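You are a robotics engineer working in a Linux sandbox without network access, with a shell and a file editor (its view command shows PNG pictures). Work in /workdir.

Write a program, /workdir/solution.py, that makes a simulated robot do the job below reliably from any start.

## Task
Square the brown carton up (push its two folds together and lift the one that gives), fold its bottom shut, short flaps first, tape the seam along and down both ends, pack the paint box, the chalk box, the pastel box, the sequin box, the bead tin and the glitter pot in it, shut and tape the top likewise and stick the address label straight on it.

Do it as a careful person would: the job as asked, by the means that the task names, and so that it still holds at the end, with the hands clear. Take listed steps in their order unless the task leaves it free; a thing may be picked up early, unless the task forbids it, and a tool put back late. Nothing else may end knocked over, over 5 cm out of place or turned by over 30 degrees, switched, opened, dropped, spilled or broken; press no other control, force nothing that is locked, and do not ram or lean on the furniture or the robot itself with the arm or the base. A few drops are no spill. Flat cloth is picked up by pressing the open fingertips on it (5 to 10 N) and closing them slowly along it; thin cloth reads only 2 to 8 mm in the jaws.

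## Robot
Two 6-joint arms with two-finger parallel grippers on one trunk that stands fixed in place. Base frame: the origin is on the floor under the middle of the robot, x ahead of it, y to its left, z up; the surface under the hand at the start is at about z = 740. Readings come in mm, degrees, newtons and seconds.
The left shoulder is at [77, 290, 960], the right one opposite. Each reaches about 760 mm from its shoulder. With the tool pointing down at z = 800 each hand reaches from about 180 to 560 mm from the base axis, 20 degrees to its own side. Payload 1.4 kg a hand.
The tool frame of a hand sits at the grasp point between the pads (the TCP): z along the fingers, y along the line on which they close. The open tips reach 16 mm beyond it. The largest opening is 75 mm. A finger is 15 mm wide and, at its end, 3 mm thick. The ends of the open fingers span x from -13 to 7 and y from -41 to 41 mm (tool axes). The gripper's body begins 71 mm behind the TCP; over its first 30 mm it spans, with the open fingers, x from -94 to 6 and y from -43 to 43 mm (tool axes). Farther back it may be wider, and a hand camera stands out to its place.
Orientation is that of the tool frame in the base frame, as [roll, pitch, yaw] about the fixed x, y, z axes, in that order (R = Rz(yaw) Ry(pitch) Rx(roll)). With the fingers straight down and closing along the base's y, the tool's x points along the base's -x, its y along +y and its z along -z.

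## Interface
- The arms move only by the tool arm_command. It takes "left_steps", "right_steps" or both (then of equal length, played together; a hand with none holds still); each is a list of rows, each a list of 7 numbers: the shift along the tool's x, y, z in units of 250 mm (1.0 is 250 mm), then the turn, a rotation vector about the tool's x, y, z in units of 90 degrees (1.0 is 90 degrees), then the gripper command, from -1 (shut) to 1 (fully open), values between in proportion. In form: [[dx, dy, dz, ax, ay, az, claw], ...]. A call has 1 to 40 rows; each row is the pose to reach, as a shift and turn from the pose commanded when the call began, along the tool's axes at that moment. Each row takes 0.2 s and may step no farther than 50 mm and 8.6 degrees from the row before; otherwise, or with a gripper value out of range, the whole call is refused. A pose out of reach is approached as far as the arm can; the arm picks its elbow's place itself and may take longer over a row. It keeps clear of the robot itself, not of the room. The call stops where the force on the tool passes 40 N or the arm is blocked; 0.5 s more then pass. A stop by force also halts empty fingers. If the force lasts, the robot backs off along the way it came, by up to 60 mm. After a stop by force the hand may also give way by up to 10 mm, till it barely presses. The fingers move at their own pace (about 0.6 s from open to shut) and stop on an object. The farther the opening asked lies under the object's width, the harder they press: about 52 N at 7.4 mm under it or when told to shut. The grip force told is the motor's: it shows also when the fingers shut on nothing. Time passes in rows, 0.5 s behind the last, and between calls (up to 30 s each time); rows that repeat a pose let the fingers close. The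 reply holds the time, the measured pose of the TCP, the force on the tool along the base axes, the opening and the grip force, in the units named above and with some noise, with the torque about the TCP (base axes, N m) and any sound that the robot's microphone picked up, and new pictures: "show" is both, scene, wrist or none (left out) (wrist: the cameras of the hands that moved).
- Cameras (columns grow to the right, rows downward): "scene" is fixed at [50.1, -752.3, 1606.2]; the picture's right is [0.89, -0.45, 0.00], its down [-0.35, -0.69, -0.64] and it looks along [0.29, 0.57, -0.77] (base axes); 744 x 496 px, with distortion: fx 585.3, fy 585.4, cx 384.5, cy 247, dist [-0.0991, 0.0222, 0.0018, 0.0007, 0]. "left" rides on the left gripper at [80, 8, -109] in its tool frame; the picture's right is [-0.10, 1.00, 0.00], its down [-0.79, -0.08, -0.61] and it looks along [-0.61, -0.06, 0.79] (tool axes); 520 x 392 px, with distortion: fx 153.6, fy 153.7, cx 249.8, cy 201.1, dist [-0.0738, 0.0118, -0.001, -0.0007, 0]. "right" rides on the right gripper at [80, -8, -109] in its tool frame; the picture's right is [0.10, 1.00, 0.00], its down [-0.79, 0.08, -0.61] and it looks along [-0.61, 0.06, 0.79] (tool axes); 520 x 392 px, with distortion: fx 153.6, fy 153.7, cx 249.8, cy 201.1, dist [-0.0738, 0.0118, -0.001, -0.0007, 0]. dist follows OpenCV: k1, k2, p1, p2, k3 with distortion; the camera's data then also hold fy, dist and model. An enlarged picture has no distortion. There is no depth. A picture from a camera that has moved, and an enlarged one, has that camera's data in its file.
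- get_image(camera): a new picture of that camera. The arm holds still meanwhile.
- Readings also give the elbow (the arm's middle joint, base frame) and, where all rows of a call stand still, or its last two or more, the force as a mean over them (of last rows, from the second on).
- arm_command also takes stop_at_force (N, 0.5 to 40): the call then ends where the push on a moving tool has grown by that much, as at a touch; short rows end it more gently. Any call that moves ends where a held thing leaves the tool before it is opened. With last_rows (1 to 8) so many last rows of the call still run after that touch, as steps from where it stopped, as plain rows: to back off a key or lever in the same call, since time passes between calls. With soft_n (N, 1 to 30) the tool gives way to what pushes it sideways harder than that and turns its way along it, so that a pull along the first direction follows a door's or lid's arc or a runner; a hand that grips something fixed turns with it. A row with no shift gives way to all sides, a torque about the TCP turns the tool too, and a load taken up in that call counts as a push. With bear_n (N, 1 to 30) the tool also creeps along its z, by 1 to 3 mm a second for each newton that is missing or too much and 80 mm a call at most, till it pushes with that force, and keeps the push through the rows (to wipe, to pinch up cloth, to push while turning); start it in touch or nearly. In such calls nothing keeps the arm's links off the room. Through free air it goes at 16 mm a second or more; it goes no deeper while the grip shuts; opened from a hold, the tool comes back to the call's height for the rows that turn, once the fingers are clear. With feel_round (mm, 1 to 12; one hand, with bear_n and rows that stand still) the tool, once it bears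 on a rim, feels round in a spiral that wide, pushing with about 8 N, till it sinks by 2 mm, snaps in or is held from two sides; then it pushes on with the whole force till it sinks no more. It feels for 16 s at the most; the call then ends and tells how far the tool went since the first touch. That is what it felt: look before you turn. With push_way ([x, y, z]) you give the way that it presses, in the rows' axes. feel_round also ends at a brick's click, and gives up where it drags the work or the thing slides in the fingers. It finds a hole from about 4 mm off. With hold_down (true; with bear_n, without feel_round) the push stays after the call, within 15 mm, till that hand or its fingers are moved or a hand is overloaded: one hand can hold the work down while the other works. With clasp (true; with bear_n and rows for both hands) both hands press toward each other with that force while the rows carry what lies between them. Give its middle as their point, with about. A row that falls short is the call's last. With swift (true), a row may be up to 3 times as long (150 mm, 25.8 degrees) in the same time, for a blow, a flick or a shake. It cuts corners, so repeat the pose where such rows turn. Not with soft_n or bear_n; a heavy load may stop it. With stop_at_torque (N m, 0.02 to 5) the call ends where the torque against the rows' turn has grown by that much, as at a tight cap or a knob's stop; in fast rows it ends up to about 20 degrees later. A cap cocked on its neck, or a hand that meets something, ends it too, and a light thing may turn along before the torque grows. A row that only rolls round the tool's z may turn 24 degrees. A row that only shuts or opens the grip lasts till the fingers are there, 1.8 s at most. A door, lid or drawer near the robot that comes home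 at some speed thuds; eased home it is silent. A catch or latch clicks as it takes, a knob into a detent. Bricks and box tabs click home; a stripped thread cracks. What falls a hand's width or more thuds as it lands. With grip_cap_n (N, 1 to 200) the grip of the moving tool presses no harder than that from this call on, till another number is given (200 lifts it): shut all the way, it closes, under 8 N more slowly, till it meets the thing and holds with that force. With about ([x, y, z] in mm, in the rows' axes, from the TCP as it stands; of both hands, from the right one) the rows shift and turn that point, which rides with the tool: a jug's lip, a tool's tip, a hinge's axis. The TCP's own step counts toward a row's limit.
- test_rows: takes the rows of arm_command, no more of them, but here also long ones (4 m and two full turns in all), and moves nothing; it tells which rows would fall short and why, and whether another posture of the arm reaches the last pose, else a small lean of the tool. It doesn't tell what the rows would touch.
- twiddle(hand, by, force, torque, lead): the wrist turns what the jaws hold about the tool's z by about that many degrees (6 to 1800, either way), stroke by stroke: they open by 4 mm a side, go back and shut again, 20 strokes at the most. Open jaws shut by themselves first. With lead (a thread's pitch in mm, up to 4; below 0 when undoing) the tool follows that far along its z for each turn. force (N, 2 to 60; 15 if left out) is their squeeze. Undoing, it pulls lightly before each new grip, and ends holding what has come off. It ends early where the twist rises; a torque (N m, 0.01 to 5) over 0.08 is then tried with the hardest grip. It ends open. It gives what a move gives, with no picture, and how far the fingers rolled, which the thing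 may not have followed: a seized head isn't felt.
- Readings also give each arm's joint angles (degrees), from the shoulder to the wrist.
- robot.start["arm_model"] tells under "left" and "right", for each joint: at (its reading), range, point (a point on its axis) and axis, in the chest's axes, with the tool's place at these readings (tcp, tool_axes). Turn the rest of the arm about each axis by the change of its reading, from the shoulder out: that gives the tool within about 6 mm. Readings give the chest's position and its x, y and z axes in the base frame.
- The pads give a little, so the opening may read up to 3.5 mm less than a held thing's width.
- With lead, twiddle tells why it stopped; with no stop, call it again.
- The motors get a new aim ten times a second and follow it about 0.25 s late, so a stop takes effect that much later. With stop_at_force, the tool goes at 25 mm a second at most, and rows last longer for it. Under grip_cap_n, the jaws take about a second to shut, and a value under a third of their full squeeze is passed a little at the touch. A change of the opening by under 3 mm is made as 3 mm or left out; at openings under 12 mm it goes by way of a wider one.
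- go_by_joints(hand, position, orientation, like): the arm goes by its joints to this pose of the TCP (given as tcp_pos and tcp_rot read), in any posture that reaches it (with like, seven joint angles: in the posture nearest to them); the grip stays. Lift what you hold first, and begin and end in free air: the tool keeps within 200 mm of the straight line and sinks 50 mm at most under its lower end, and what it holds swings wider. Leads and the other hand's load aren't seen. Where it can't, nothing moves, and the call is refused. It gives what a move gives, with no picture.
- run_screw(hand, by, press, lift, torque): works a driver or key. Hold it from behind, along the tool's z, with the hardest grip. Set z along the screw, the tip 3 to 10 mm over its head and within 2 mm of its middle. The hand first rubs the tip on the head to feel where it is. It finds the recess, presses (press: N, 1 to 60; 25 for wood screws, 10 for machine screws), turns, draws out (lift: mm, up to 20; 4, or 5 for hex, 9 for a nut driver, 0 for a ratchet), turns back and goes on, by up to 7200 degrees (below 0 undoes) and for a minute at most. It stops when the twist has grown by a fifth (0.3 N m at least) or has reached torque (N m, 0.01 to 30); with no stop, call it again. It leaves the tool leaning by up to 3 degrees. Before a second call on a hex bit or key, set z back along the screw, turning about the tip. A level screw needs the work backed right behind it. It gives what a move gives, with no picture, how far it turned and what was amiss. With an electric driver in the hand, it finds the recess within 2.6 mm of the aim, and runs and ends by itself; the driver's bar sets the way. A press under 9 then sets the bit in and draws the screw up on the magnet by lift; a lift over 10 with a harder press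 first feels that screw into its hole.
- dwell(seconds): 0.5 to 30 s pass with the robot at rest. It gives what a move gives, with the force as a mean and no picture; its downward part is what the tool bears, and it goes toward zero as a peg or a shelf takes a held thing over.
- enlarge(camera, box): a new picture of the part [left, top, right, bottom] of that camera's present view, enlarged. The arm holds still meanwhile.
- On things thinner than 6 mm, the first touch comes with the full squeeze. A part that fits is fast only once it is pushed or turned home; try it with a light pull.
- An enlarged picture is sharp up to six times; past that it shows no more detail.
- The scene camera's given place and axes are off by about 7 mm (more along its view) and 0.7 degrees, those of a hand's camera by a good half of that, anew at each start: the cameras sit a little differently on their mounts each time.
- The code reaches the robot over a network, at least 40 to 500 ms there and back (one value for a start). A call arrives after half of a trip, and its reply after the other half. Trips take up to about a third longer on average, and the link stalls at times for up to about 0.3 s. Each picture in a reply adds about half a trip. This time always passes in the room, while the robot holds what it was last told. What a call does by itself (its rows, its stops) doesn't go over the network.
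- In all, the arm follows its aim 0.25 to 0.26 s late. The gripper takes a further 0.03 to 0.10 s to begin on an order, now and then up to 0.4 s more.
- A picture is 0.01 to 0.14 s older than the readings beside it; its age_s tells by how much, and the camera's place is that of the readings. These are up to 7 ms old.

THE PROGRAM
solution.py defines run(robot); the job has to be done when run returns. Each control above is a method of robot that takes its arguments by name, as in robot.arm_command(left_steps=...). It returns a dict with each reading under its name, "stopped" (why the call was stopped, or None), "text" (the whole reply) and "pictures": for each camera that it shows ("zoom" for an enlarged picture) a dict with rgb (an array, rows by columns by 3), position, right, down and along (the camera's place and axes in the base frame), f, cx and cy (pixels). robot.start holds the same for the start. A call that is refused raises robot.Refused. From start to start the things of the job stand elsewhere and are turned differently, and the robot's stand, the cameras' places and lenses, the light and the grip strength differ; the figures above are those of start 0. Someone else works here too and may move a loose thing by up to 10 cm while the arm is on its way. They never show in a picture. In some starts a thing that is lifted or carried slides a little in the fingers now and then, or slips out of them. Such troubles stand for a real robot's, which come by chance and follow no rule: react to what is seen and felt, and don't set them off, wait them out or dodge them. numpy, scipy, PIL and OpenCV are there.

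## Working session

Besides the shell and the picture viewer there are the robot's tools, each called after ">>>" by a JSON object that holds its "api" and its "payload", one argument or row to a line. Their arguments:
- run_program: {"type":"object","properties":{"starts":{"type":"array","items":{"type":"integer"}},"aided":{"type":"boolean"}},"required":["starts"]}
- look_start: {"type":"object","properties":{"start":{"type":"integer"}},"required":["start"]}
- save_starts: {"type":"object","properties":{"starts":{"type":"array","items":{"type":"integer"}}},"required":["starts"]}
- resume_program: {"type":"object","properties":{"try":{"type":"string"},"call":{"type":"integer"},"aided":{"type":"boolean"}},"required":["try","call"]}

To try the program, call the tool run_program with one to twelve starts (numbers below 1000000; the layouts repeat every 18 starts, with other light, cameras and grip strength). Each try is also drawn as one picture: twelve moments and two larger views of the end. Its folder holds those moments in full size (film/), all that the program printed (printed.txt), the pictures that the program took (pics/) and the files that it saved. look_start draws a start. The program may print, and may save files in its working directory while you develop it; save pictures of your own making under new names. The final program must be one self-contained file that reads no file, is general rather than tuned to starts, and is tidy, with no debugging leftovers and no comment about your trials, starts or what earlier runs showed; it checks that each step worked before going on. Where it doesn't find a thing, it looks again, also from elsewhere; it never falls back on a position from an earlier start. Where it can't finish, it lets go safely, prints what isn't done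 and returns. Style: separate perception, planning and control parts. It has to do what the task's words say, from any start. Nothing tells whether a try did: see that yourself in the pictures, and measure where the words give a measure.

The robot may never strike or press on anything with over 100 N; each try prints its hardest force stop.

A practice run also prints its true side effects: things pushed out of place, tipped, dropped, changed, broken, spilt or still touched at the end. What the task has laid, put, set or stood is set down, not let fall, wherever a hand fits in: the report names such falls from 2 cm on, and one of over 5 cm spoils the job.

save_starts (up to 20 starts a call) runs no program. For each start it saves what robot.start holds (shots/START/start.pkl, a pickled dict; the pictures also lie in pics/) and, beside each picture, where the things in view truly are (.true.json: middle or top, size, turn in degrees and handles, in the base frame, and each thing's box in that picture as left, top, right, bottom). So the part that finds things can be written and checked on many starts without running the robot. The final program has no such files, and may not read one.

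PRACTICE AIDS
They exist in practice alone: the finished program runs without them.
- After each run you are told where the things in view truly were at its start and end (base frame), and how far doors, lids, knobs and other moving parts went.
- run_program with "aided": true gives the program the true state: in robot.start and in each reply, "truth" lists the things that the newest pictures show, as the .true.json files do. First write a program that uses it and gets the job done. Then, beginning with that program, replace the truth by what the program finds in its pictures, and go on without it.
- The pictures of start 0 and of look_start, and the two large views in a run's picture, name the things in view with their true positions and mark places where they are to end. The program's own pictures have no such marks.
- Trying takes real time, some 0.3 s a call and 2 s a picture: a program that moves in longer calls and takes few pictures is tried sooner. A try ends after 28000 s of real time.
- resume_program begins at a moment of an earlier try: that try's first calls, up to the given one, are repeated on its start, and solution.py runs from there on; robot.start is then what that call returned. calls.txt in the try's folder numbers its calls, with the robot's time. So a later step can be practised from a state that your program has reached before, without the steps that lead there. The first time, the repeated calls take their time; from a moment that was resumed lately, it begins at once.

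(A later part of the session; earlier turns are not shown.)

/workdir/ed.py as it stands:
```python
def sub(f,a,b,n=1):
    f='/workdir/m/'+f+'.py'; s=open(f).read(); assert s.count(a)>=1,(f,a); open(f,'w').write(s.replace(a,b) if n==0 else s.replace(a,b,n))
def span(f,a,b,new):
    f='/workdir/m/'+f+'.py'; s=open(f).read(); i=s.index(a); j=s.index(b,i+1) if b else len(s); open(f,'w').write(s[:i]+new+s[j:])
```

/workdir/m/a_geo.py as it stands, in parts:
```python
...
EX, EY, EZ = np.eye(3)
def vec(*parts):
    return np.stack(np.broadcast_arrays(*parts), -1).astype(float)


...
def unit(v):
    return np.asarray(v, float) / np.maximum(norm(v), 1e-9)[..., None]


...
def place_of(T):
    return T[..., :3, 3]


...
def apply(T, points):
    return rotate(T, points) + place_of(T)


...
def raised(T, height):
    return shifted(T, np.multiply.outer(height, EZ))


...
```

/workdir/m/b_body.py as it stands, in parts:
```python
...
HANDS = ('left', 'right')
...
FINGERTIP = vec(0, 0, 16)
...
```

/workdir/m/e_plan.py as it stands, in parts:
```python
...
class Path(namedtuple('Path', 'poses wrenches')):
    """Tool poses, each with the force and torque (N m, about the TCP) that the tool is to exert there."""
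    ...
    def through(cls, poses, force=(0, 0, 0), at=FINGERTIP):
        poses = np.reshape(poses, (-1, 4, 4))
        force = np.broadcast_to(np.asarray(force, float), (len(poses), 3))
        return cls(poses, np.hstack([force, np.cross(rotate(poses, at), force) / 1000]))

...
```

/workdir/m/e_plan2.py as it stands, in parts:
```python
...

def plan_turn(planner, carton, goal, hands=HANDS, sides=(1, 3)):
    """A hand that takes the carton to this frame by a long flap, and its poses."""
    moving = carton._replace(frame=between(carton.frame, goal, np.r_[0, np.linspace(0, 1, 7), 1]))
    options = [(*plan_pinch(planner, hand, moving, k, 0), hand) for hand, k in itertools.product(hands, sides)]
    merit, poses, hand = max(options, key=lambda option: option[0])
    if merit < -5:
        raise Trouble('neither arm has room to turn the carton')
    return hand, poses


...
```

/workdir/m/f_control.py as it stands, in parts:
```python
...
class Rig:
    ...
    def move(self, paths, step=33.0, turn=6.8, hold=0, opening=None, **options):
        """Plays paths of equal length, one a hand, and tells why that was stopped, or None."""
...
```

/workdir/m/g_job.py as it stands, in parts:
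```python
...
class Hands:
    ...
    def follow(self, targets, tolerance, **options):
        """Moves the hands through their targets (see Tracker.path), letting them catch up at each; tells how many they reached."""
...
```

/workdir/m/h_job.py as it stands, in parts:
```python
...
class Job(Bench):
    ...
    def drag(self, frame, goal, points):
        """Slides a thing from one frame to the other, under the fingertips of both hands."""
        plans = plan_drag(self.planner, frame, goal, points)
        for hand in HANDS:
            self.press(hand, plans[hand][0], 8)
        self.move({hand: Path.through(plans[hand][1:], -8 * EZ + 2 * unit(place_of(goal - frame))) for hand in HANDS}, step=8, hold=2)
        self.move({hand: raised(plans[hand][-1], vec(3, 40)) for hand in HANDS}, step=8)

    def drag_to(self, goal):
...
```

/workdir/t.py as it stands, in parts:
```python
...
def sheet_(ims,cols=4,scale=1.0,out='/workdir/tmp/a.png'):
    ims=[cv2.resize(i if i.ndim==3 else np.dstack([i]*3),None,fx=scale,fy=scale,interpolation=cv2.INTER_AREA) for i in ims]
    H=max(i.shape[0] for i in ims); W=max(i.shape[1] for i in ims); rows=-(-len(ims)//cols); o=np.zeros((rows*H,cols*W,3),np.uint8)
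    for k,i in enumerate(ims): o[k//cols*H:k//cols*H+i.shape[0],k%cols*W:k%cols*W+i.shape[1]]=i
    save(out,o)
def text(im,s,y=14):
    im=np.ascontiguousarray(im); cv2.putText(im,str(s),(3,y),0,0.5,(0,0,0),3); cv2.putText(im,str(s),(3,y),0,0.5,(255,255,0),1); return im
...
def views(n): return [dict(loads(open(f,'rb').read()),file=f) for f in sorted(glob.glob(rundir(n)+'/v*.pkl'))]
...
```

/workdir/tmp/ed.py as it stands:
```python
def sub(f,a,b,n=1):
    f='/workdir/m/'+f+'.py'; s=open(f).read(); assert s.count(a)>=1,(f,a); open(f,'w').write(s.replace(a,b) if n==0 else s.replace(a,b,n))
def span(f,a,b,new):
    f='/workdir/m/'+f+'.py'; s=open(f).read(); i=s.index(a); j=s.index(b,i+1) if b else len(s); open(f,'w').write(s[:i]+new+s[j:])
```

```bash
cd /workdir && N=400 ./L "SEE 166" | grep -v "fit" | grep -v "mv.*w \[0 0 0\]" | cut -c1-135 | head -100
```

```text
runs/079_start2
 SEE 166 carton [431.8 -55.1 46 ] [94 0 89 0] sk -0 | T90 mid [432 -57 876] yaw 46.3 bb:-1 fb:-0 lb:91 lt:0 lw:88 rb:91
 mv 171 l [483 2 994] err [0 4 -0] 1d F [3 3 -0] w [-2 -2 -0] o 0.0
 mv 171 r [381 -108 995] err [0 -0 1] 0d F [-4 -3 1] w [2 2 -1] o 0.0
 mv 172 l [479 -6 991] err [5 6 1] 1d F [-4 6 -0] w [-2 -4 -2] o 0.0
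 mv 172 r [387 -100 985] err [-3 -2 -5] 1d F [-5 -4 1] w [3 3 -2] o 0.0
 mv 173 l [477 -8 990] err [4 4 1] 1d F [3 4 3] w [-3 -5 -2] o 0.0
 mv 173 r [390 -99 989] err [-0 -1 -0] 0d F [-4 -4 2] w [3 3 -2] o 0.0
 mv 174 l [476 -10 990] err [2 2 1] 1d F [3 4 2] w [-3 -5 -2] o 0.0
 mv 174 r [392 -98 992] err [2 0 2] 1d F [-3 -4 2] w [3 3 -2] o 0.0
 mv 175 l [467 -21 983] err [2 0 1] 1d F [1 6 3] w [-3 -5 -4] o 0.0
 mv 175 r [400 -90 985] err [1 -1 3] 1d F [-5 -4 4] w [3 3 -3] o 0.0
 mv 176 l [457 -31 970] err [-1 -3 -1] 1d F [2 3 5] w [-2 -5 -6] o 0.0
 mv 176 r [408 -81 974] err [2 1 3] 1d F [-4 -3 5] w [3 3 -5] o 0.0
 mv 177 l [451 -37 956] err [-2 -4 -3] 1d F [-0 4 4] w [-2 -4 -7] o 0.0
 mv 177 r [413 -75 961] err [2 2 3] 1d F [-2 -2 4] w [2 2 -6] o 0.0
 mv 178 l [451 -37 956] err [-1 -3 -3] 1d F [-5 1 3] w [-2 -3 -6] o 0.0
 mv 178 r [413 -75 961] err [2 2 2] 1d F [-1 -0 6] w [2 2 -6] o 0.0
 mv 179 l [449 -40 945] err [-1 -3 -1] 1d F [2 -0 6] w [-1 -1 -7] o 0.0
 mv 179 r [416 -71 946] err [2 2 1] 1d F [2 -0 4] w [0 1 -7] o 0.0
 mv 180 l [450 -32 928] err [1 6 -4] 1d F [-2 1 6] w [0 0 -7] o 0.0
 mv 180 r [411 -76 927] err [-5 -4 -5] 1d F [-1 -0 7] w [-1 -1 -7] o 0.0
 mv 181 l [449 -35 929] err [1 3 -3] 1d F [8 -2 7] w [0 -0 -7] o 0.0
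 mv 181 r [411 -74 927] err [-4 -2 -5] 1d F [0 -1 6] w [-1 -1 -6] o 0.0
 mv 182 l [449 -37 928] err [0 1 -4] 0d F [2 -1 5] w [0 -1 -6] o 0.0
 mv 182 r [412 -74 927] err [-3 -2 -5] 1d F [-1 0 3] w [-0 -0 -6] o 0.0
 mv 183 l [448 -37 928] err [-0 1 -4] 0d F [-2 0 4] w [0 -1 -6] o 0.0
 mv 183 r [413 -75 927] err [-2 -2 -5] 1d F [-1 -2 4] w [-0 -0 -6] o 0.0
 mv 184 l [448 -37 929] err [-1 1 -3] 0d F [-1 0 4] w [0 -0 -5] o 0.0
 mv 184 r [413 -74 928] err [-3 -1 -4] 1d F [-1 -1 5] w [-0 -0 -5] o 0.0
 SEE 192 carton [434 -54.6 46.8] [94 67 88 59] sk 0 | T90 mid [434.5 -55 876 ] yaw 46.5 bb:53 fb:53 ft:1 lb:91 lt:0 lw:88 rb:91
== 6 tape the bottom call 192 t 508 real 96
 SEE 198 carton [434.1 -54.7 46.3] [96 68 87 59] sk -0 | T90 mid [434.5 -55 876 ] yaw 46.5 bb:53 fb:53 lb:91 lt:0 lw:88 rb:91
 mv 201 l [422 -42 947] err [-5 6 -16] 3d F [0 -0 2] w [0 0 -9] o 49.0
 mv 202 l [421 -41 940] err [-6 7 -16] 3d F [1 0 6] w [0 0 -10] o 41.8
 mv 203 l [420 -40 932] err [-7 8 -16] 3d F [0 0 5] w [0 0 -10] o 35.6
 mv 204 l [420 -40 926] err [-7 8 -14] 3d F [-0 -0 7] w [0 0 -11] o 31.3
 mv 205 l [420 -40 925] err [-7 8 -7] 2d F [-1 1 11] w [0 0 -11] o 31.3
 mv 206 l [417 -37 921] err [-10 11 -11] 4d F [-0 0 21] w [0 0 -22] o 31.3
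 SEE 210 carton [433.4 -55.7 46.4] [90 96 90 92] sk 0 | T90 mid [434 -54 876] yaw 46.3 bb:90 fb:90 lb:91 lw:88 rb:91
 SEE 212 gun [583.7 -454.5 3.6] err -
 SEE 227 gun [529.5 -312.8 51 ] err -
 grip [-192 -2 3 180] [-193.5 5.7 1.9 180 ]
 grip [-193.5 5.7 1.9 180 ] [-194.4 4.2 3.6 180 ]
 roll 238 [-148 -57 88] off [-2 5 -0] shift [0 0 0] trim [0 0 0] 
 mv 239 r [566 -168 1067] err [-1 -1 -1] 1d F [-1 -1 -3] w [0 0 -0] o 22.0
 roll 239 [-148 -57 88] off [-2 3 -0] shift [0 0 0] trim [0.3 -0.2 -0.3] 
 mv 240 r [558 -158 1060] err [1 -1 -7] 2d F [6 -5 -3] w [-3 4 -0] o 22.0
 roll 240 [-134 -57 88] off [-3 3 -6] shift [0 0 0] trim [0.7 0 -0.4] 
 mv 241 r [558 -158 1061] err [2 -2 -6] 1d F [4 -3 -5] w [-3 4 0] o 22.0
 roll 241 [-134 -57 88] off [-2 0 -5] shift [0 2 0] trim [0.6 0 0 ] 
 mv 242 r [556 -157 1062] err [1 -1 -5] 1d F [-0 -5 -6] w [-3 3 1] o 22.0
 roll 242 [-134 -57 88] off [-2 0 -5] shift [0 3 0] trim [0.5 -0 0.5] 
 mv 243 r [556 -157 1078] err [1 -1 -4] 1d F [3 -4 -5] w [-4 4 1] o 22.0
 roll 243 [-134 -42 88] off [-1 1 -4] shift [0 3 0] trim [0.3 0 1 ] heard: rip
 mv 244 r [556 -157 1093] err [2 -2 -4] 1d F [3 -3 -4] w [-3 3 1] o 22.0
 roll 244 [-134 -27 88] off [-1 -1 -4] shift [-0 3 0] trim [0.1 0 1.4] heard: rip
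 mv 245 r [557 -156 1113] err [2 -1 1] 1d F [8 -3 -2] w [-3 3 2] o 22.0
 roll 245 [-134 -12 88] off [1 -0 1] shift [0 3 0] trim [-0.1 0 1.8] heard: rip
 mv 246 r [552 -151 1129] err [-3 5 9] 2d F [1 -1 -2] w [-3 2 2] o 22.0
 roll 246 [-134 -4 88] off [4 10 9] shift [-0 2 0] trim [-0.3 0 1.9] heard: rip
 mv 247 r [538 -136 1125] err [-15 17 -6] 8d F [1 -1 -2] w [-3 2 -2] o 22.0
 roll 247 [-130 7 88] off [-5 43 -2] shift [-0 2 0] trim [-0.3 1.6 1.9] heard: rip
 mv 248 r [530 -131 1125] err [-11 11 -11] 7d F [5 1 3] w [-2 2 -6] o 22.0
 roll 248 [-114 12 88] off [-7 34 -7] shift [-0 2 0] trim [-0.3 2.5 0 ] 
 mv 249 r [530 -133 1125] err [-11 10 -5] 6d F [0 -0 3] w [-1 1 -6] o 22.0
 roll 249 [-114 12 88] off [-6 31 -2] shift [0 2 -6] trim [-0.1 1.2 0 ] 
 mv 250 r [535 -137 1127] err [-6 5 -2] 3d F [-0 0 2] w [0 0 -6] o 22.0
 roll 250 [-114 12 88] off [-3 15 -0] shift [0 2 -7] trim [0.1 -0.1 0 ] 
 mv 251 r [530 -132 1128] err [3 -3 -1] 1d F [2 -1 3] w [1 -0 -6] o 22.0
 roll 251 [-95 12 88] off [1 -2 -1] shift [0 2 -8] trim [0.4 -0.6 0 ] 
 mv 252 r [521 -122 1129] err [7 -6 1] 2d F [2 -0 4] w [1 -0 -7] o 22.0
 roll 252 [-76 12 88] off [2 -15 -0] shift [0 2 -8] trim [0.3 -0.6 0 ] 
 mv 253 r [520 -121 1128] err [6 -5 1] 2d F [2 -0 4] w [-0 0 -7] o 22.0
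 roll 253 [-76 12 88] off [2 -13 -0] shift [0 2 -8] trim [0 0.1 0 ] 
 mv 254 r [517 -119 1128] err [3 -3 -0] 1d F [2 0 4] w [-1 0 -7] o 22.0
 roll 254 [-76 12 88] off [1 -6 -0] shift [-0 2 -8] trim [-0.3 0.6 0 ] 
 mv 258 l [409 53 924] err [-2 6 -6] 2d F [-1 0 21] w [0 0 -22] o 0.0
 grip [-194.4 4.2 3.6 180 ] [-194.4 4 3.5 180 ]
 mv 260 r [483 -86 1130] err [-0 1 1] 1d F [3 0 3] w [-1 0 -6] o 22.0
 roll 260 [-55 12 82] off [1 4 1] shift [-0 2 -9] trim [-0.4 0.9 0 ] heard: rip
 mv 261 r [454 -59 1130] err [-0 -0 0] 1d F [2 -1 3] w [-1 0 -6] o 22.0
 roll 261 [-34 12 76] off [0 3 0] shift [-0 2 -8] trim [-0.6 0.7 0 ] heard: rip
 mv 262 r [424 -30 1128] err [0 -0 1] 0d F [3 0 5] w [-1 -0 -6] o 22.0
 roll 262 [-12 12 70] off [1 1 1] shift [-0 2 -8] trim [-0.6 0.6 0 ] heard: rip
 mv 263 r [395 -3 1122] err [1 -1 -0] 0d F [2 -0 3] w [-1 -0 -6] o 22.0
 roll 263 [9 12 64] off [-1 -2 -0] shift [-0 2 -8] trim [-0.7 0.6 0 ] heard: rip
 mv 264 r [365 25 1117] err [-0 -2 1] 0d F [0 -2 2] w [-1 0 -6] o 22.0
 roll 264 [30 12 58] off [-2 -0 1] shift [-0 2 -8] trim [-0.5 0.6 0 ] heard: rip
 grip [-194.4 4 3.5 180 ] [-194.7 4.5 3.3 180 ]
 mv 266 r [337 51 1109] err [-0 -1 0] 0d F [-1 -1 1] w [-1 0 -6] o 22.0
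 roll 266 [50 12 53] off [-2 -0 0] shift [-0 2 -7] trim [-0.2 0.5 0 ] heard: rip
 mv 267 r [310 77 1099] err [0 -1 0] 0d F [1 -2 2] w [-0 0 -6] o 22.0
 roll 267 [71 12 47] off [-1 -1 1] shift [-0 2 -7] trim [0.2 0.3 0 ] heard: rip
 mv 268 r [283 103 1087] err [-0 -0 1] 0d F [1 -2 2] w [-0 0 -6] o 22.0
 roll 268 [91 12 41] off [-0 0 0] shift [-0 2 -6] trim [0.2 0.4 0 ] heard: rip
 mv 269 r [267 118 1085] err [0 -1 0] 0d F [2 -1 2] w [-0 0 -6] o 22.0
 roll 269 [112 12 40] off [-0 -2 1] shift [-0 2 -6] trim [0.2 0.4 0 ] heard: rip
 mv 270 r [254 131 1068] err [-5 5 -18] 3d F [0 1 -3] w [-0 0 -5] o 22.0
 roll 270 [122 12 40] off [-4 13 -22] shift [-0 2 -6] trim [0.1 0.5 0 ] 
```

```bash
cd /workdir && N=400 ./L "roll 270" | grep -v "fit" | grep -v "mv.*w \[0 0 0\]" | cut -c1-135 | head -40; ./py - <<'E'
from t import *
vs=[v for v in views(79) if v['tag']=='6']
fs=[v['file'][-7:-4] for v in vs]; print(fs)
sheet_([text(v['view'].rgb.copy(),v['file'][-7:-4]) for v in vs if 285<int(v['file'][-7:-4])<300],3,0.8)
E
```

```text
runs/079_start2
 roll 270 [122 12 40] off [-4 13 -22] shift [-0 2 -6] trim [0.1 0.5 0 ] 
 mv 271 r [254 128 1054] err [0 -4 -28] 4d F [-2 0 -4] w [3 -2 -4] o 22.0
 roll 271 [130 9 40] off [-14 -2 -28] shift [-0 2 -6] trim [0.1 0.5 -0.4] 
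 mv 272 r [255 129 1064] err [5 -5 -8] 2d F [-2 3 -3] w [4 -4 -1] o 22.0
 roll 272 [134 -1 40] off [-7 -8 -7] shift [-0 2 -6] trim [0.1 0.3 -0.8] heard: rip
 mv 273 r [255 130 1061] err [5 -5 -3] 2d F [-3 4 -4] w [4 -3 -1] o 22.0
 roll 273 [134 -10 40] off [-5 -8 -2] shift [-0 2 -6] trim [0.1 -0 -0.8] 
 mv 274 r [257 130 1059] err [2 -1 -5] 1d F [-4 4 -4] w [4 -3 -1] o 22.0
 roll 274 [134 -10 40] off [-3 -2 -4] shift [-0 -4 -6] trim [1 0 -1] 
 mv 275 r [257 130 1059] err [1 1 -5] 1d F [-3 4 -5] w [4 -3 -1] o 22.0
 roll 275 [134 -10 40] off [-2 -0 -4] shift [-0 -5 -6] trim [1.1 0 -0.7] 
 mv 276 r [258 129 1055] err [2 -0 5] 1d F [-4 4 -3] w [5 -3 -0] o 22.0
 roll 276 [134 -24 40] off [1 -1 4] shift [-0 -5 -6] trim [1.1 0 -0.4] heard: rip
 mv 277 r [257 129 1038] err [0 0 2] 0d F [-3 3 -3] w [4 -3 -1] o 22.0
 roll 277 [134 -38 40] off [1 1 2] shift [-0 -6 -6] trim [1.2 0 -0.7] 
 mv 278 r [258 129 1026] err [1 -0 4] 1d F [-4 4 -2] w [5 -3 -1] o 22.0
 roll 278 [134 -52 40] off [1 -0 3] shift [-0 -5 -6] trim [1.2 0 -0.9] heard: rip
 mv 279 r [244 142 1017] err [-3 3 -4] 2d F [-1 -2 -4] w [1 1 -1] o 22.0
 roll 279 [148 -52 40] off [3 6 -6] shift [-0 -6 -6] trim [1.2 0 -1.1] 
 mv 280 r [252 134 1065] err [-3 4 -9] 1d F [-0 0 -6] w [1 1 -1] o 22.0
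 roll 280 [164 -20 50] off [-0 5 -9] shift [-0 -6 -6] trim [1.2 0 -1.1] 
 ! 281 arm_command heard: snap
 mv 281 r [294 97 1167] err [0 4 -10] 1d F [-1 1 -4] w [1 1 -1] o 22.0
 roll 281 [174 60 70] off [0 2 -10] shift [-0 -6 -6] trim [1.2 0 -1.1] heard: snap
 grip [-194.7 4.5 3.3 180 ] [-194.2 8.5 0.3 180 ]
 SEE 298 carton [433.8 -52.1 47 ] [90 93 90 93] sk 0 | T90 mid [434.5 -54 876 ] yaw 46.5 bb:90 fb:90 lb:91 lt:0 lw:88 rb:91
 SEE 302 carton [433.4 -51.5 47.3] [91 97 90 96] sk 0 | T90 mid [434.5 -54 876 ] yaw 46.5 bb:90 fb:90 lb:91 lw:88 rb:91
 SEE 306 carton [433.4 -54.4 46.4] [92 97 91 98] sk -0 | T90 mid [434.5 -54 876 ] yaw 46.5 bb:90 fb:90 ft:1 lb:91 lw:88 rb:91
 mv 309 l [362 13 926] err [-6 6 -4] 2d F [-0 0 8] w [0 0 -8] o 0.0
 mv 312 r [492 -120 926] err [-6 -3 -4] 2d F [0 0 8] w [0 0 -8] o 0.0
 mv 313 l [413 3 926] err [-23 -4 -4] 5d F [-7 2 7] w [2 -1 -8] o 0.0
 mv 313 r [502 -162 926] err [12 3 -4] 2d F [2 3 4] w [2 -1 -8] o 0.0
 SEE 318 carton [460 -80.4 30.4] [92 98 89 97] sk 0 | T90 mid [462 -82.5 876 ] yaw 31.7 bb:90 fb:90 lb:91 lw:88 rb:91 rt:-0
 mv 321 l [410 3 926] err [-4 6 -4] 2d F [-0 1 9] w [0 0 -8] o 0.0
 mv 324 r [500 -161 926] err [-6 -3 -4] 2d F [1 0 8] w [0 0 -8] o 0.0
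 mv 325 l [416 8 926] err [-20 1 -4] 4d F [-7 -0 8] w [2 1 -8] o 0.0
 mv 325 r [502 -159 926] err [13 5 -3] 2d F [5 2 5] w [2 1 -8] o 0.0
 SEE 330 carton [459.5 -81.2 30.1] [91 98 89 97] sk 0 | T90 mid [462.5 -82 876 ] yaw 29.7 bb:90 fb:90 lb:91 lw:88 rb:91 rt:0
 mv 333 l [410 3 926] err [-5 6 -4] 2d F [1 -1 9] w [0 0 -8] o 0.0
['194', '196', '198', '208', '210', '212', '214', '227', '229', '233', '237', '259', '265', '287', '294', '296', '298']
```

View /workdir/tmp/a.png

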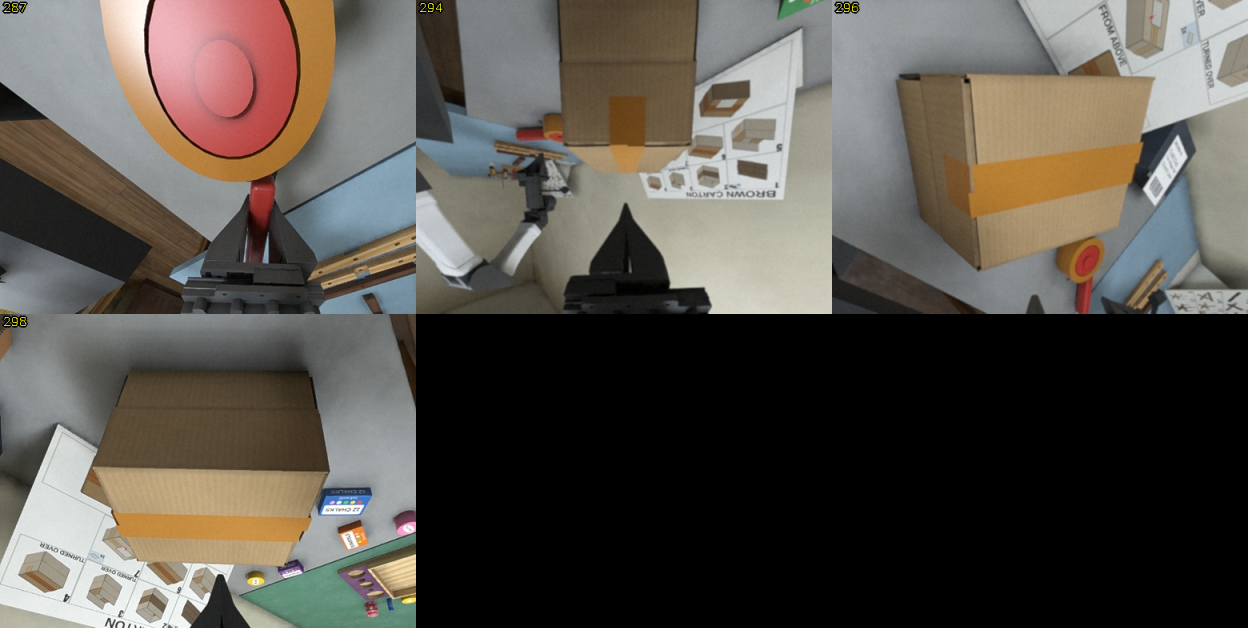

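```bash
cd /workdir && ./py - <<'E'
from ed import *
sub('h_job',"""        self.move({hand: Path.through(plans[hand][1:], -8 * EZ + 2 * unit(place_of(goal - frame))) for hand in HANDS}, step=8, hold=2)
        self.move({hand: raised(plans[hand][-1], vec(3, 40)) for hand in HANDS}, step=8)
""","""        pulls = {hand: 2.5 * unit(np.diff(apply(plans[hand], FINGERTIP), axis=0)) - 8 * EZ for hand in HANDS}
        self.follow({hand: zip(plans[hand][1:], pulls[hand], itertools.repeat(-EZ)) for hand in HANDS}, 20, step=8, hold=1)
        self.move({hand: raised(self.arms[hand].tool, vec(0, 5, 40)) for hand in HANDS}, step=8)
""")
sub('e_plan2',"def plan_turn(planner, carton, goal, hands=HANDS, sides=(1, 3)):","def plan_turn(planner, carton, goal):")
sub('e_plan2',"itertools.product(hands, sides)]","itertools.product(HANDS, (1, 3))]")
E
./mk
```

```text
01:46:40
```

>>> {"api": "run_program", "payload": {
  "starts": [0,1,2,6],
  "aided": true
}}

```text
start 0: the program ran to its end; ended at 1128 s after 507 calls; force stops 1, the hardest at 40 N; side effects: none; picture: runs/080_start0/film.png
truly, at the start (base frame, mm): brown carton middle [262.0, -102.0, 742.0], turned -89.0 degrees; paint box middle [388.0, 121.0, 754.0], turned -3.0 degrees; brown carton inside top [218.0, -103.0, 828.0], turned -89.0 degrees; chalk box middle [224.0, 132.0, 751.0], turned 129.0 degrees; pastel box middle [233.0, 252.0, 750.0], turned 140.0 degrees; sequin box middle [472.0, 220.0, 752.0], turned -160.0 degrees; bead tin middle [609.0, 114.0, 752.0], turned 107.0 degrees; glitter pot middle [499.0, 135.0, 756.0], turned 63.0 degrees; address label middle [602.0, -460.0, 815.0], turned -83.0 degrees; brown carton left top flap middle [351.0, -65.0, 749.0], turned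 to 0.0 degrees (shut 90.0, open 0.0); brown carton left wall middle [261.0, -67.0, 749.0], turned to 2.0 degrees (shut 90.0, open 0.0); brown carton front top flap middle [356.0, -100.0, 742.0], turned to 0.0 degrees (shut 90.0, open 0.0); brown carton left bottom flap middle [171.0, -69.0, 749.0], turned to 0.0 degrees (shut 90.0, open 0.0); brown carton front bottom flap middle [168.0, -105.0, 742.0], turned to 0.0 degrees (shut 90.0, open 0.0); brown carton back top flap middle [360.0, -270.0, 752.0], turned to 0.0 degrees (shut 90.0, open 0.0); brown carton back wall middle [266.0, -272.0, 752.0], turned to 178.0 degrees (shut 90.0, open 0.0)
truly, at the end (base frame, mm): brown carton middle [437.0, -141.0, 792.0], turned -114.0 degrees; paint box middle [387.0, -123.0, 761.0], turned -114.0 degrees; brown carton inside top [358.0, -106.0, 748.0], turned -114.0 degrees; chalk box middle [224.0, 132.0, 751.0], turned 129.0 degrees; pastel box middle [233.0, 252.0, 750.0], turned 140.0 degrees; sequin box middle [472.0, 220.0, 752.0], turned -160.0 degrees; bead tin middle [609.0, 114.0, 752.0], turned 107.0 degrees; glitter pot middle [499.0, 135.0, 756.0], turned 63.0 degrees; address label middle [602.0, -460.0, 815.0], turned -83.0 degrees; brown carton back wall middle [278.0, -72.0, 792.0], turned to 90.7 degrees (shut 90.0, open 0.0); brown carton left wall middle [407.0, 5.0, 792.0], turned to 89.3 degrees (shut 90.0, open 0.0); brown carton left top flap middle [407.0, 4.0, 882.0], turned to 1.0 degrees (shut 90.0, open 0.0); brown carton back top flap middle [279.0, -72.0, 886.0], turned to 1.4 degrees (shut 90.0, open 0.0); brown carton right top flap middle [307.0, -218.0, 882.0], turned to 0.1 degrees (shut 90.0, open 0.0); brown carton left bottom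 flap middle [390.0, -35.0, 745.0], turned to 89.7 degrees (shut 90.0, open 0.0); brown carton front top flap middle [436.0, -141.0, 886.0], turned to 0.7 degrees (shut 90.0, open 0.0)
truly, parts that move: brown carton left top flap turns from 90 (shut) to 0 (open) degrees: 0 at the start, 0 to 5.4 on the way, 1 at the end; brown carton left wall turns from 90 (shut) to 0 (open) degrees: 2 at the start, 2 to 102.3 on the way, 89.3 at the end; brown carton front top flap turns from 90 (shut) to 0 (open) degrees: 0 at the start, 0 to 2.2 on the way, 0.7 at the end; brown carton left bottom flap turns from 90 (shut) to 0 (open) degrees: 0 at the start, 0 to 142.7 on the way, 89.7 at the end; brown carton front bottom flap turns from 90 (shut) to 0 (open) degrees: 0 at the start, -0.1 to 90.3 on the way, 90 at the end; brown carton back top flap turns from 90 (shut) to 0 (open) degrees: 0 at the start, -1.3 to 12.7 on the way, 1.4 at the end; brown carton back wall turns from 90 (shut) to 0 (open) degrees: 178 at the start, 45 to 178 on the way, 90.7 at the end; brown carton right top flap turns from 90 (shut) to 0 (open) degrees: -0 at the start, -0.1 to 0.1 on the way, 0.1 at the end
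Trying to square the carton up: a move was stopped: stopped in row 9 (left hand): the force on the tool passed its limit at 40 N (the readings are from after the stop); the commanded pose is now the measured one
Trying to pack the paint box: the left hand does not hold what it should
Trying to pack the chalk box: the left hand does not hold what it should
Trying to pack the chalk box: the left hand does not hold what it should
Trying to pack the chalk box: the left hand does not hold what it should
Trying to pack the chalk box: the left hand does not hold what it should

start 1: the program ran to its end; ended at 1798 s after 796 calls; force stops 0; side effects: none; picture: runs/080_start1/film.png
truly, at the start (base frame, mm): paint box middle [375.0, 103.0, 754.0], turned 100.0 degrees; brown carton inside top [352.0, -80.0, 829.0], turned -95.0 degrees; chalk box middle [485.0, 208.0, 751.0], turned 10.0 degrees; pastel box middle [291.0, 223.0, 750.0], turned 163.0 degrees; sequin box middle [646.0, 139.0, 752.0], turned 13.0 degrees; bead tin middle [484.0, 107.0, 752.0], turned -22.0 degrees; glitter pot middle [263.0, 132.0, 756.0], turned 42.0 degrees; address label middle [642.0, -438.0, 815.0], turned -98.0 degrees; brown carton back wall middle [383.0, -253.0, 752.0], turned to 178.0 degrees (shut 90.0, open 0.0); brown carton back bottom flap middle [289.0, -246.0, 752.0], turned to 0.0 degrees (shut 90.0, open 0.0); brown carton right wall middle [380.0, -289.0, 745.0], turned to 2.0 degrees (shut 90.0, open 0.0); brown carton right bottom flap middle [290.0, -281.0, 745.0], turned to -0.0 degrees (shut 90.0, open 0.0); brown carton front bottom flap middle [303.0, -76.0, 742.0], turned to 0.0 degrees (shut 90.0, open 0.0); brown carton back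 top flap middle [476.0, -261.0, 752.0], turned to 0.0 degrees (shut 90.0, open 0.0); brown carton left wall middle [400.0, -49.0, 749.0], turned to 2.0 degrees (shut 90.0, open 0.0); brown carton left bottom flap middle [310.0, -42.0, 749.0], turned to 0.0 degrees (shut 90.0, open 0.0)
truly, at the end (base frame, mm): brown carton middle [457.0, -32.0, 792.0], turned -53.0 degrees; paint box middle [418.0, -69.0, 761.0], turned 125.0 degrees; brown carton inside top [387.0, -84.0, 748.0], turned -53.0 degrees; chalk box middle [359.0, -107.0, 758.0], turned 124.0 degrees; pastel box middle [358.0, -106.0, 779.0], turned -56.0 degrees; sequin box middle [416.0, -65.0, 787.0], turned 125.0 degrees; bead tin middle [415.0, -66.0, 811.0], turned -81.0 degrees; glitter pot middle [361.0, -104.0, 805.0], turned 168.0 degrees; address label middle [642.0, -438.0, 815.0], turned -98.0 degrees; red tape gun middle [354.0, -534.0, 769.0], turned 15.0 degrees; brown carton left top flap middle [341.0, -22.0, 839.0], turned to 90.0 degrees (shut 90.0, open 0.0); brown carton left wall middle [315.0, 13.0, 792.0], turned to 89.2 degrees (shut 90.0, open 0.0); brown carton front top flap middle [422.0, -58.0, 843.0], turned to 90.3 degrees (shut 90.0, open 0.0); brown carton left bottom flap middle [341.0, -22.0, 745.0], turned to 89.7 degrees (shut 90.0, open 0.0); brown carton back top flap middle [353.0, -112.0, 843.0], turned to 90.2 degrees (shut 90.0, open 0.0); brown carton front bottom flap middle [422.0, -58.0, 742.0], turned to 90.0 degrees (shut 90.0, open 0.0)
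truly, parts that move: brown carton back wall turns from 90 (shut) to 0 (open) degrees: 178 at the start, 45 to 178 on the way, 90.8 at the end; brown carton back bottom flap turns from 90 (shut) to 0 (open) degrees: 0 at the start, -0.3 to 90.3 on the way, 90 at the end; brown carton right wall turns from 90 (shut) to 0 (open) degrees: 2 at the start, 2 to 135 on the way, 89.2 at the end; brown carton right bottom flap turns from 90 (shut) to 0 (open) degrees: -0 at the start, -0 to 144.7 on the way, 89.7 at the end; brown carton front bottom flap turns from 90 (shut) to 0 (open) degrees: 0 at the start, -0.2 to 90.3 on the way, 90 at the end; brown carton back top flap turns from 90 (shut) to 0 (open) degrees: 0 at the start, -1.2 to 90.3 on the way, 90.2 at the end; brown carton left wall turns from 90 (shut) to 0 (open) degrees: 2 at the start, 2 to 108.7 on the way, 89.2 at the end; brown carton left bottom flap turns from 90 (shut) to 0 (open) degrees: 0 at the start, 0 to 144.9 on the way, 89.7 at the end
Trying to pack the sequin box: the left hand does not hold what it should
Trying to tape the top: the tape broke off too soon
Trying to tape the top: the tape broke off too soon
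Trying to tape the top: the tape broke off too soon
Trying to tape the top: the tape broke off too soon

start 2: the program ran to its end; ended at 1820 s after 726 calls; force stops 0; side effects: none; picture: runs/080_start2/film.png
truly, at the start (base frame, mm): brown carton middle [382.0, -3.0, 742.0], turned -107.0 degrees; paint box middle [491.0, 204.0, 754.0], turned 76.0 degrees; brown carton inside top [339.0, 10.0, 828.0], turned -107.0 degrees; chalk box middle [339.0, 202.0, 751.0], turned -43.0 degrees; pastel box middle [363.0, 325.0, 750.0], turned -98.0 degrees; sequin box middle [547.0, 358.0, 752.0], turned -8.0 degrees; bead tin middle [655.0, 336.0, 752.0], turned -130.0 degrees; glitter pot middle [263.0, 344.0, 756.0], turned 101.0 degrees; address label middle [668.0, -367.0, 815.0], turned -80.0 degrees; brown carton front bottom flap middle [292.0, 24.0, 742.0], turned to 0.0 degrees (shut 90.0, open 0.0); brown carton left bottom flap middle [306.0, 57.0, 749.0], turned to 0.0 degrees (shut 90.0, open 0.0); brown carton back bottom flap middle [243.0, -139.0, 752.0], turned to 0.0 degrees (shut 90.0, open 0.0); brown carton left wall middle [392.0, 31.0, 749.0], turned to 2.0 degrees (shut 90.0, open 0.0); brown carton back wall middle [333.0, -166.0, 752.0], turned to 178.0 degrees (shut 90.0, open 0.0); brown carton right bottom flap middle [237.0, -174.0, 745.0], turned to -0.0 degrees (shut 90.0, open 0.0); brown carton right wall middle [323.0, -200.0, 745.0], turned to 2.0 degrees (shut 90.0, open 0.0)
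truly, at the end (base frame, mm): brown carton middle [458.0, 50.0, 792.0], turned -56.0 degrees; paint box middle [419.0, 15.0, 761.0], turned -55.0 degrees; brown carton inside top [386.0, 1.0, 748.0], turned -56.0 degrees; chalk box middle [358.0, -23.0, 758.0], turned 121.0 degrees; pastel box middle [360.0, -24.0, 779.0], turned -57.0 degrees; glitter pot middle [362.0, -22.0, 805.0], turned 115.0 degrees; address label middle [668.0, -367.0, 815.0], turned -80.0 degrees; red tape gun middle [406.0, -406.0, 769.0], turned 45.0 degrees; brown carton front top flap middle [429.0, 30.0, 869.0], turned to 53.4 degrees (shut 90.0, open 0.0); brown carton back top flap middle [347.0, -34.0, 869.0], turned to 53.4 degrees (shut 90.0, open 0.0); brown carton left top flap middle [345.0, 64.0, 839.0], turned to 89.6 degrees (shut 90.0, open 0.0); brown carton right top flap middle [432.0, -68.0, 839.0], turned to 89.6 degrees (shut 90.0, open 0.0); brown carton left wall middle [319.0, 98.0, 792.0], turned to 87.7 degrees (shut 90.0, open 0.0); brown carton back wall middle [319.0, -54.0, 792.0], turned to 92.3 degrees (shut 90.0, open 0.0); brown carton left bottom flap middle [345.0, 64.0, 745.0], turned to 89.7 degrees (shut 90.0, open 0.0); brown carton front bottom flap middle [422.0, 25.0, 742.0], turned to 90.0 degrees (shut 90.0, open 0.0)
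truly, parts that move: brown carton front bottom flap turns from 90 (shut) to 0 (open) degrees: 0 at the start, -3.3 to 90.3 on the way, 90 at the end; brown carton left bottom flap turns from 90 (shut) to 0 (open) degrees: 0 at the start, 0 to 147.3 on the way, 89.7 at the end; brown carton back bottom flap turns from 90 (shut) to 0 (open) degrees: 0 at the start, -3.4 to 90.3 on the way, 90 at the end; brown carton left wall turns from 90 (shut) to 0 (open) degrees: 2 at the start, 2 to 107 on the way, 87.7 at the end; brown carton back wall turns from 90 (shut) to 0 (open) degrees: 178 at the start, 45 to 178 on the way, 92.3 at the end; brown carton right bottom flap turns from 90 (shut) to 0 (open) degrees: -0 at the start, -0 to 145.1 on the way, 89.7 at the end; brown carton right wall turns from 90 (shut) to 0 (open) degrees: 2 at the start, 2 to 135 on the way, 87.7 at the end; brown carton back top flap turns from 90 (shut) to 0 (open) degrees: 0 at the start, 0 to 90.3 on the way, 53.4 at the end
Trying to tape the top: the tape broke off too soon
Trying to tape the top: the tape broke off too soon
Trying to tape the top: the left arm has no room to press on the carton
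Trying to tape the top: the left arm has no room to press on the carton

start 6: the program ran to its end; ended at 697 s after 352 calls; force stops 0; side effects: none; picture: runs/080_start6/film.png
truly, at the start (base frame, mm): brown carton middle [317.0, 112.0, 742.0], turned -75.0 degrees; paint box middle [396.0, 354.0, 754.0], turned -171.0 degrees; brown carton inside top [274.0, 100.0, 828.0], turned -75.0 degrees; chalk box middle [263.0, 326.0, 751.0], turned 122.0 degrees; pastel box middle [283.0, 449.0, 750.0], turned -75.0 degrees; sequin box middle [511.0, 255.0, 752.0], turned 106.0 degrees; bead tin middle [515.0, 368.0, 752.0], turned 46.0 degrees; glitter pot middle [539.0, 454.0, 756.0], turned -83.0 degrees; address label middle [684.0, -284.0, 815.0], turned -91.0 degrees; brown carton back bottom flap middle [270.0, -77.0, 752.0], turned to 0.0 degrees (shut 90.0, open 0.0); brown carton back wall middle [361.0, -52.0, 752.0], turned to 178.0 degrees (shut 90.0, open 0.0); brown carton front bottom flap middle [227.0, 87.0, 742.0], turned to 0.0 degrees (shut 90.0, open 0.0); brown carton left bottom flap middle [221.0, 122.0, 749.0], turned to 0.0 degrees (shut 90.0, open 0.0); brown carton left wall middle [308.0, 146.0, 749.0], turned to 2.0 degrees (shut 90.0, open 0.0); brown carton back top flap middle [452.0, -28.0, 752.0], turned to 0.0 degrees (shut 90.0, open 0.0); brown carton front top flap middle [408.0, 136.0, 742.0], turned to 0.0 degrees (shut 90.0, open 0.0)
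truly, at the end (base frame, mm): brown carton middle [314.0, 180.0, 742.0], turned -74.0 degrees; paint box middle [396.0, 354.0, 754.0], turned -171.0 degrees; brown carton inside top [271.0, 167.0, 828.0], turned -74.0 degrees; chalk box middle [251.0, 354.0, 751.0], turned 119.0 degrees; pastel box middle [283.0, 449.0, 750.0], turned -75.0 degrees; sequin box middle [511.0, 255.0, 752.0], turned 106.0 degrees; bead tin middle [515.0, 368.0, 752.0], turned 46.0 degrees; glitter pot middle [539.0, 454.0, 756.0], turned -83.0 degrees; address label middle [684.0, -284.0, 815.0], turned -91.0 degrees; brown carton back bottom flap middle [264.0, 15.0, 835.0], turned to 0.1 degrees (shut 90.0, open 0.0); brown carton back wall middle [354.0, 41.0, 835.0], turned to 148.4 degrees (shut 90.0, open 0.0); brown carton right bottom flap middle [282.0, -31.0, 786.0], turned to -0.1 degrees (shut 90.0, open 0.0); brown carton back top flap middle [444.0, 67.0, 835.0], turned to 0.1 degrees (shut 90.0, open 0.0); brown carton right wall middle [368.0, -6.0, 787.0], turned to 31.6 degrees (shut 90.0, open 0.0); brown carton left wall middle [300.0, 227.0, 790.0], turned to 31.6 degrees (shut 90.0, open 0.0); brown carton left bottom flap middle [214.0, 201.0, 789.0], turned to 1.5 degrees (shut 90.0, open 0.0)
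truly, parts that move: brown carton back bottom flap turns from 90 (shut) to 0 (open) degrees: 0 at the start, 0 to 0.1 on the way, 0.1 at the end; brown carton back wall turns from 90 (shut) to 0 (open) degrees: 178 at the start, 88.1 to 178 on the way, 148.4 at the end; brown carton front bottom flap turns from 90 (shut) to 0 (open) degrees: 0 at the start, 0 to 0.5 on the way, 0.1 at the end; brown carton left bottom flap turns from 90 (shut) to 0 (open) degrees: 0 at the start, 0 to 9.7 on the way, 1.5 at the end; brown carton left wall turns from 90 (shut) to 0 (open) degrees: 2 at the start, 2 to 91.9 on the way, 31.6 at the end; brown carton back top flap turns from 90 (shut) to 0 (open) degrees: 0 at the start, 0 to 0.1 on the way, 0.1 at the end; brown carton front top flap turns from 90 (shut) to 0 (open) degrees: 0 at the start, 0 to 0.1 on the way, 0.1 at the end; brown carton left top flap turns from 90 (shut) to 0 (open) degrees: 0 at the start, 0 to 8 on the way, 0.9 at the end
Trying to square the carton up: the left arm has no room to hold the left fold
Trying to square the carton up: the left arm has no room to hold the left fold
Trying to square the carton up: the left arm has no room to hold the left fold
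Trying to square the carton up: the left arm has no room to hold the left fold
```

```bash
cd /workdir && cat > S <<'E'
#!/bin/bash
# ./S run [start] : steps and troubles
cd /workdir; for d in runs/$(printf %03d $1)_start${2:-*}; do echo "#### $d"; grep "^==\|TROUBLE\|REFUSED\|  ! .*\(stopped\|reach\|thud\|left the\)" $d/dev.txt | sed "s/ real [0-9]*//; s/'attempt:[0-9]*', //; s/the readings are from.*//; s/== \([0-9]*\) .* call/==\1/; s/ t [0-9]*//; s/'//g" | cut -c1-${W:-150} | awk '/^==/{printf "%s; ", $0; n=1; next}{if(n)print ""; n=0; print}END{print ""}'; done
E
chmod +x S; ./S 80; RUN=080_start1 N=400 ./L "== 16" | grep -v "fit\| mv" | cut -c1-125 | head -36
```

```text
#### runs/080_start0
==0 0; ==1 40; ==2 56; 
  ! 134 arm_command stopped in row 9 (left hand): the force on the tool passed its limit at 40 N (
  TROUBLE 134 a move was stopped: stopped in row 9 (left hand): the force on the tool passed its limit at 40 N (
==3 163; ==4 178; ==5 228; ==6 283; ==7 371; ==8 399; 
  TROUBLE 409 the left hand does not hold what it should 5 [<lambda>:1991, pack:2385, take:2410, check_grip:1782]
==9 438; 
  TROUBLE 448 the left hand does not hold what it should 5 [<lambda>:1991, pack:2385, take:2410, check_grip:1782]
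  TROUBLE 462 the left hand does not hold what it should 5 [<lambda>:1991, pack:2385, take:2410, check_grip:1782]
  TROUBLE 489 the left hand does not hold what it should 5 [<lambda>:1991, pack:2385, take:2410, check_grip:1782]
  TROUBLE 503 the left hand does not hold what it should 5 [<lambda>:1991, pack:2385, take:2410, check_grip:1782]
== end call 507 views 108; 
#### runs/080_start1
==0 0; ==1 38; ==2 54; ==3 120; ==4 135; ==5 186; ==6 239; ==7 328; ==8 356; ==9 375; ==10 394; ==11 413; 
  TROUBLE 441 the left hand does not hold what it should 5 [<lambda>:1991, pack:2385, take:2410, check_grip:1782]
==12 463; ==13 482; ==14 500; ==15 530; ==16 578; 
  TROUBLE 610 the tape broke off too soon 3 [tape:2358, roll:2344]
  TROUBLE 656 the tape broke off too soon 3 [tape:2358, roll:2344]
  TROUBLE 702 the tape broke off too soon 3 [tape:2358, roll:2344]
  TROUBLE 784 the tape broke off too soon 3 [tape:2367, roll:2344]
== end call 796 views 158; 
#### runs/080_start2
==0 0; ==1 38; ==2 54; ==3 101; ==4 116; ==5 152; ==6 198; ==7 304; ==8 332; ==9 350; ==10 368; ==11 392; ==12 410; ==13 446; ==14 464; ==15 497; ==16 551; 
  TROUBLE 585 the tape broke off too soon 3 [tape:2358, roll:2344]
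  TROUBLE 632 the tape broke off too soon 3 [tape:2358, roll:2344]
  TROUBLE 672 the left arm has no room to press on the carton 4 [tape:2353, plan_press:1363, solve:1091]
  TROUBLE 712 the left arm has no room to press on the carton 4 [tape:2353, plan_press:1363, solve:1091]
== end call 726 views 149; 
#### runs/080_start6
==0 0; ==1 38; ==2 54; 
  TROUBLE 196 the left arm has no room to hold the left fold 5 [square_up:2015, break_open:2036, plan_stop:1209, solve:1091]
  TROUBLE 281 the left arm has no room to hold the left fold 5 [square_up:2015, break_open:2036, plan_stop:1209, solve:1091]
  TROUBLE 340 the left arm has no room to hold the left fold 5 [square_up:2015, break_open:2036, plan_stop:1209, solve:1091]
  TROUBLE 348 the left arm has no room to hold the left fold 5 [square_up:2015, break_open:2036, plan_stop:1209, solve:1091]
== end call 352 views 53; 
runs/080_start1
== 16 tape the top call 578 t 1332 real 1405
 SEE 584 carton [424.4 -123.7 37.3] [90 73 76 50] sk 0 | T90 mid [425 -124 792] yaw 37.3 bt:53 ft:53 lb:90 lt:90 lw:89 rt:88
 SEE 596 carton [424 -124.9 37.8] [90 95 90 91] sk 0 | T90 bt:90 fb:90 ft:90 lb:90 lt:90 lw:89 rt:90
 SEE 598 gun [508 -518.2 20 ] err -
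 grip [-192 -2 3.2 180 ] [-192.6 4.4 3.6 180 ]
 grip [-192.6 4.4 3.6 180 ] [-192.9 4.3 4.2 180 ]
 roll 609 [-148 -57 88] off [-2 3 -0] shift [0 0 0] trim [0 0 0] 
 roll 610 [-134 -57 88] off [-3 1 -1] shift [0 0 0] trim [0.5 -0 -0.3] heard: rip, snap, rip
 TROUBLE 610 the tape broke off too soon 3 ['attempt:1998', 'tape:2358', 'roll:2344']
 ! 617 arm_command heard: snap
 SEE 630 carton [405.4 -100.1 36.9] [90 72 90 89] sk -0 | T90 bt:53 ft:53 lb:90 lt:90 lw:89 rt:88
 SEE 642 carton [404.8 -101.8 37.3] [90 92 90 90] sk 0 | T90 bt:90 ft:90 lb:90 lt:90 lw:89 rt:90
 SEE 644 gun [506.8 -522.7 19.5] err -
 grip [-192 -2 3.1 180 ] [-191.9 3.1 3.7 180 ]
 grip [-191.9 3.1 3.7 180 ] [-192 3.4 3.8 180 ]
 roll 655 [-148 -57 88] off [-2 3 -0] shift [0 0 0] trim [0 0 0] 
 roll 656 [-134 -57 88] off [0 2 -2] shift [0 0 0] trim [0.5 0 -0.4] heard: rip, snap, rip, snap, rip
 TROUBLE 656 the tape broke off too soon 3 ['attempt:1998', 'tape:2358', 'roll:2344']
 ! 663 arm_command heard: snap
 SEE 676 carton [385.1 -77.3 36.4] [89 71 89 89] sk 0 | T90 mid [385.5 -77 792 ] yaw 36.5 bt:53 ft:53 lb:90 lt:90 lw:89 rt:88
 SEE 688 carton [384.6 -78.8 36.8] [90 90 90 90] sk 0 | T90 bt:90 ft:90 lb:90 lt:90 lw:89 rt:90
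 SEE 690 gun [506.3 -525.9 18.8] err -
 grip [-192 -2 3.2 180 ] [-192.8 4 4.1 180 ]
 grip [-192.8 4 4.1 180 ] [-192.9 4.8 4.2 180 ]
 roll 701 [-148 -57 88] off [-4 2 -0] shift [0 0 0] trim [0 0 0] 
 roll 702 [-134 -57 88] off [1 2 -1] shift [0 0 0] trim [0.9 0 -0.6] heard: rip, snap, rip
 TROUBLE 702 the tape broke off too soon 3 ['attempt:1998', 'tape:2358', 'roll:2344']
 ! 709 arm_command heard: snap
 SEE 722 carton [367.9 -55.9 35.5] [91 76 90 87] sk 0 | T90 mid [368 -55.5 792 ] yaw 36.2 bt:53 ft:53 lb:90 lt:90 lw:89 rt:88
 SEE 734 carton [365.4 -55.9 36.6] [90 93 90 91] sk 0 | T90 bb:90 bt:90 ft:90 lt:90 lw:89 rt:90
 SEE 736 gun [507.3 -529.2 18.4] err -
 grip [-192 -2 3.1 180 ] [-191.5 4.6 3.7 180 ]
 grip [-191.5 4.6 3.7 180 ] [-191.5 5.5 3.9 180 ]
 roll 747 [-148 -57 88] off [-4 2 -1] shift [0 0 0] trim [0 0 0] 
 roll 748 [-148 -57 88] off [-2 1 -1] shift [0 0 0] trim [0.9 -0.1 -0.6] 
```

```bash
cd /workdir && RUN=080_start1 N=400 ./L "roll 609" | grep -v "fit" | cut -c1-125 | head -14; ./py - <<'E'
from t import *
vs=[v for v in views((80,1)) if v['tag']=='16']
fs=[v['file'][-7:-4] for v in vs]; print(fs)
sheet_([text(v['view'].rgb.copy(),v['file'][-7:-4]) for v in vs if int(v['file'][-7:-4]) in (594,608,640,686,732,764)],3,0.8)
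E
```

```text
runs/080_start1
 roll 609 [-148 -57 88] off [-2 3 -0] shift [0 0 0] trim [0 0 0] 
 mv 610 r [532 -246 980] err [1 -3 -2] 1d F [3 -4 -5] w [-2 4 -0] o 21.8
 roll 610 [-134 -57 88] off [-3 1 -1] shift [0 0 0] trim [0.5 -0 -0.3] heard: rip, snap, rip
 TROUBLE 610 the tape broke off too soon 3 ['attempt:1998', 'tape:2358', 'roll:2344']
 mv 611 l [409 -102 848] err [5 -4 15] 1d F [-2 2 4] w [0 0 0] o 29.6
 mv 612 l [409 -103 849] err [5 -5 17] 2d F [1 -1 5] w [0 0 0] o 43.4
 mv 613 l [396 -86 884] err [-1 2 -5] 1d F [-1 1 -2] w [0 0 0] o 43.6
 mv 614 l [394 -86 956] err [-1 -1 2] 0d F [0 0 1] w [0 0 0] o 43.6
 mv 615 r [556 -292 986] err [-2 -0 -1] 1d F [-2 1 -4] w [0 0 0] o 21.8
 mv 616 l [395 -85 954] err [-1 0 -0] 0d F [0 -0 0] w [0 0 0] o 0.0
 ! 617 arm_command heard: snap
 mv 617 r [318 -560 821] err [1 -4 -0] 1d F [1 -1 -3] w [0 0 0] o 21.8
 mv 620 r [319 -558 766] err [2 -3 3] 0d F [-2 2 -2] w [0 0 0] o 21.8
['580', '582', '584', '594', '596', '598', '600', '604', '608', '626', '628', '630', '640', '642', '644', '646', '650', '654', '672', '674', '676', '686', '688', '690', '692', '696', '700', '718', '720', '722', '732', '734', '736', '738', '742', '746', '766', '772']
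```

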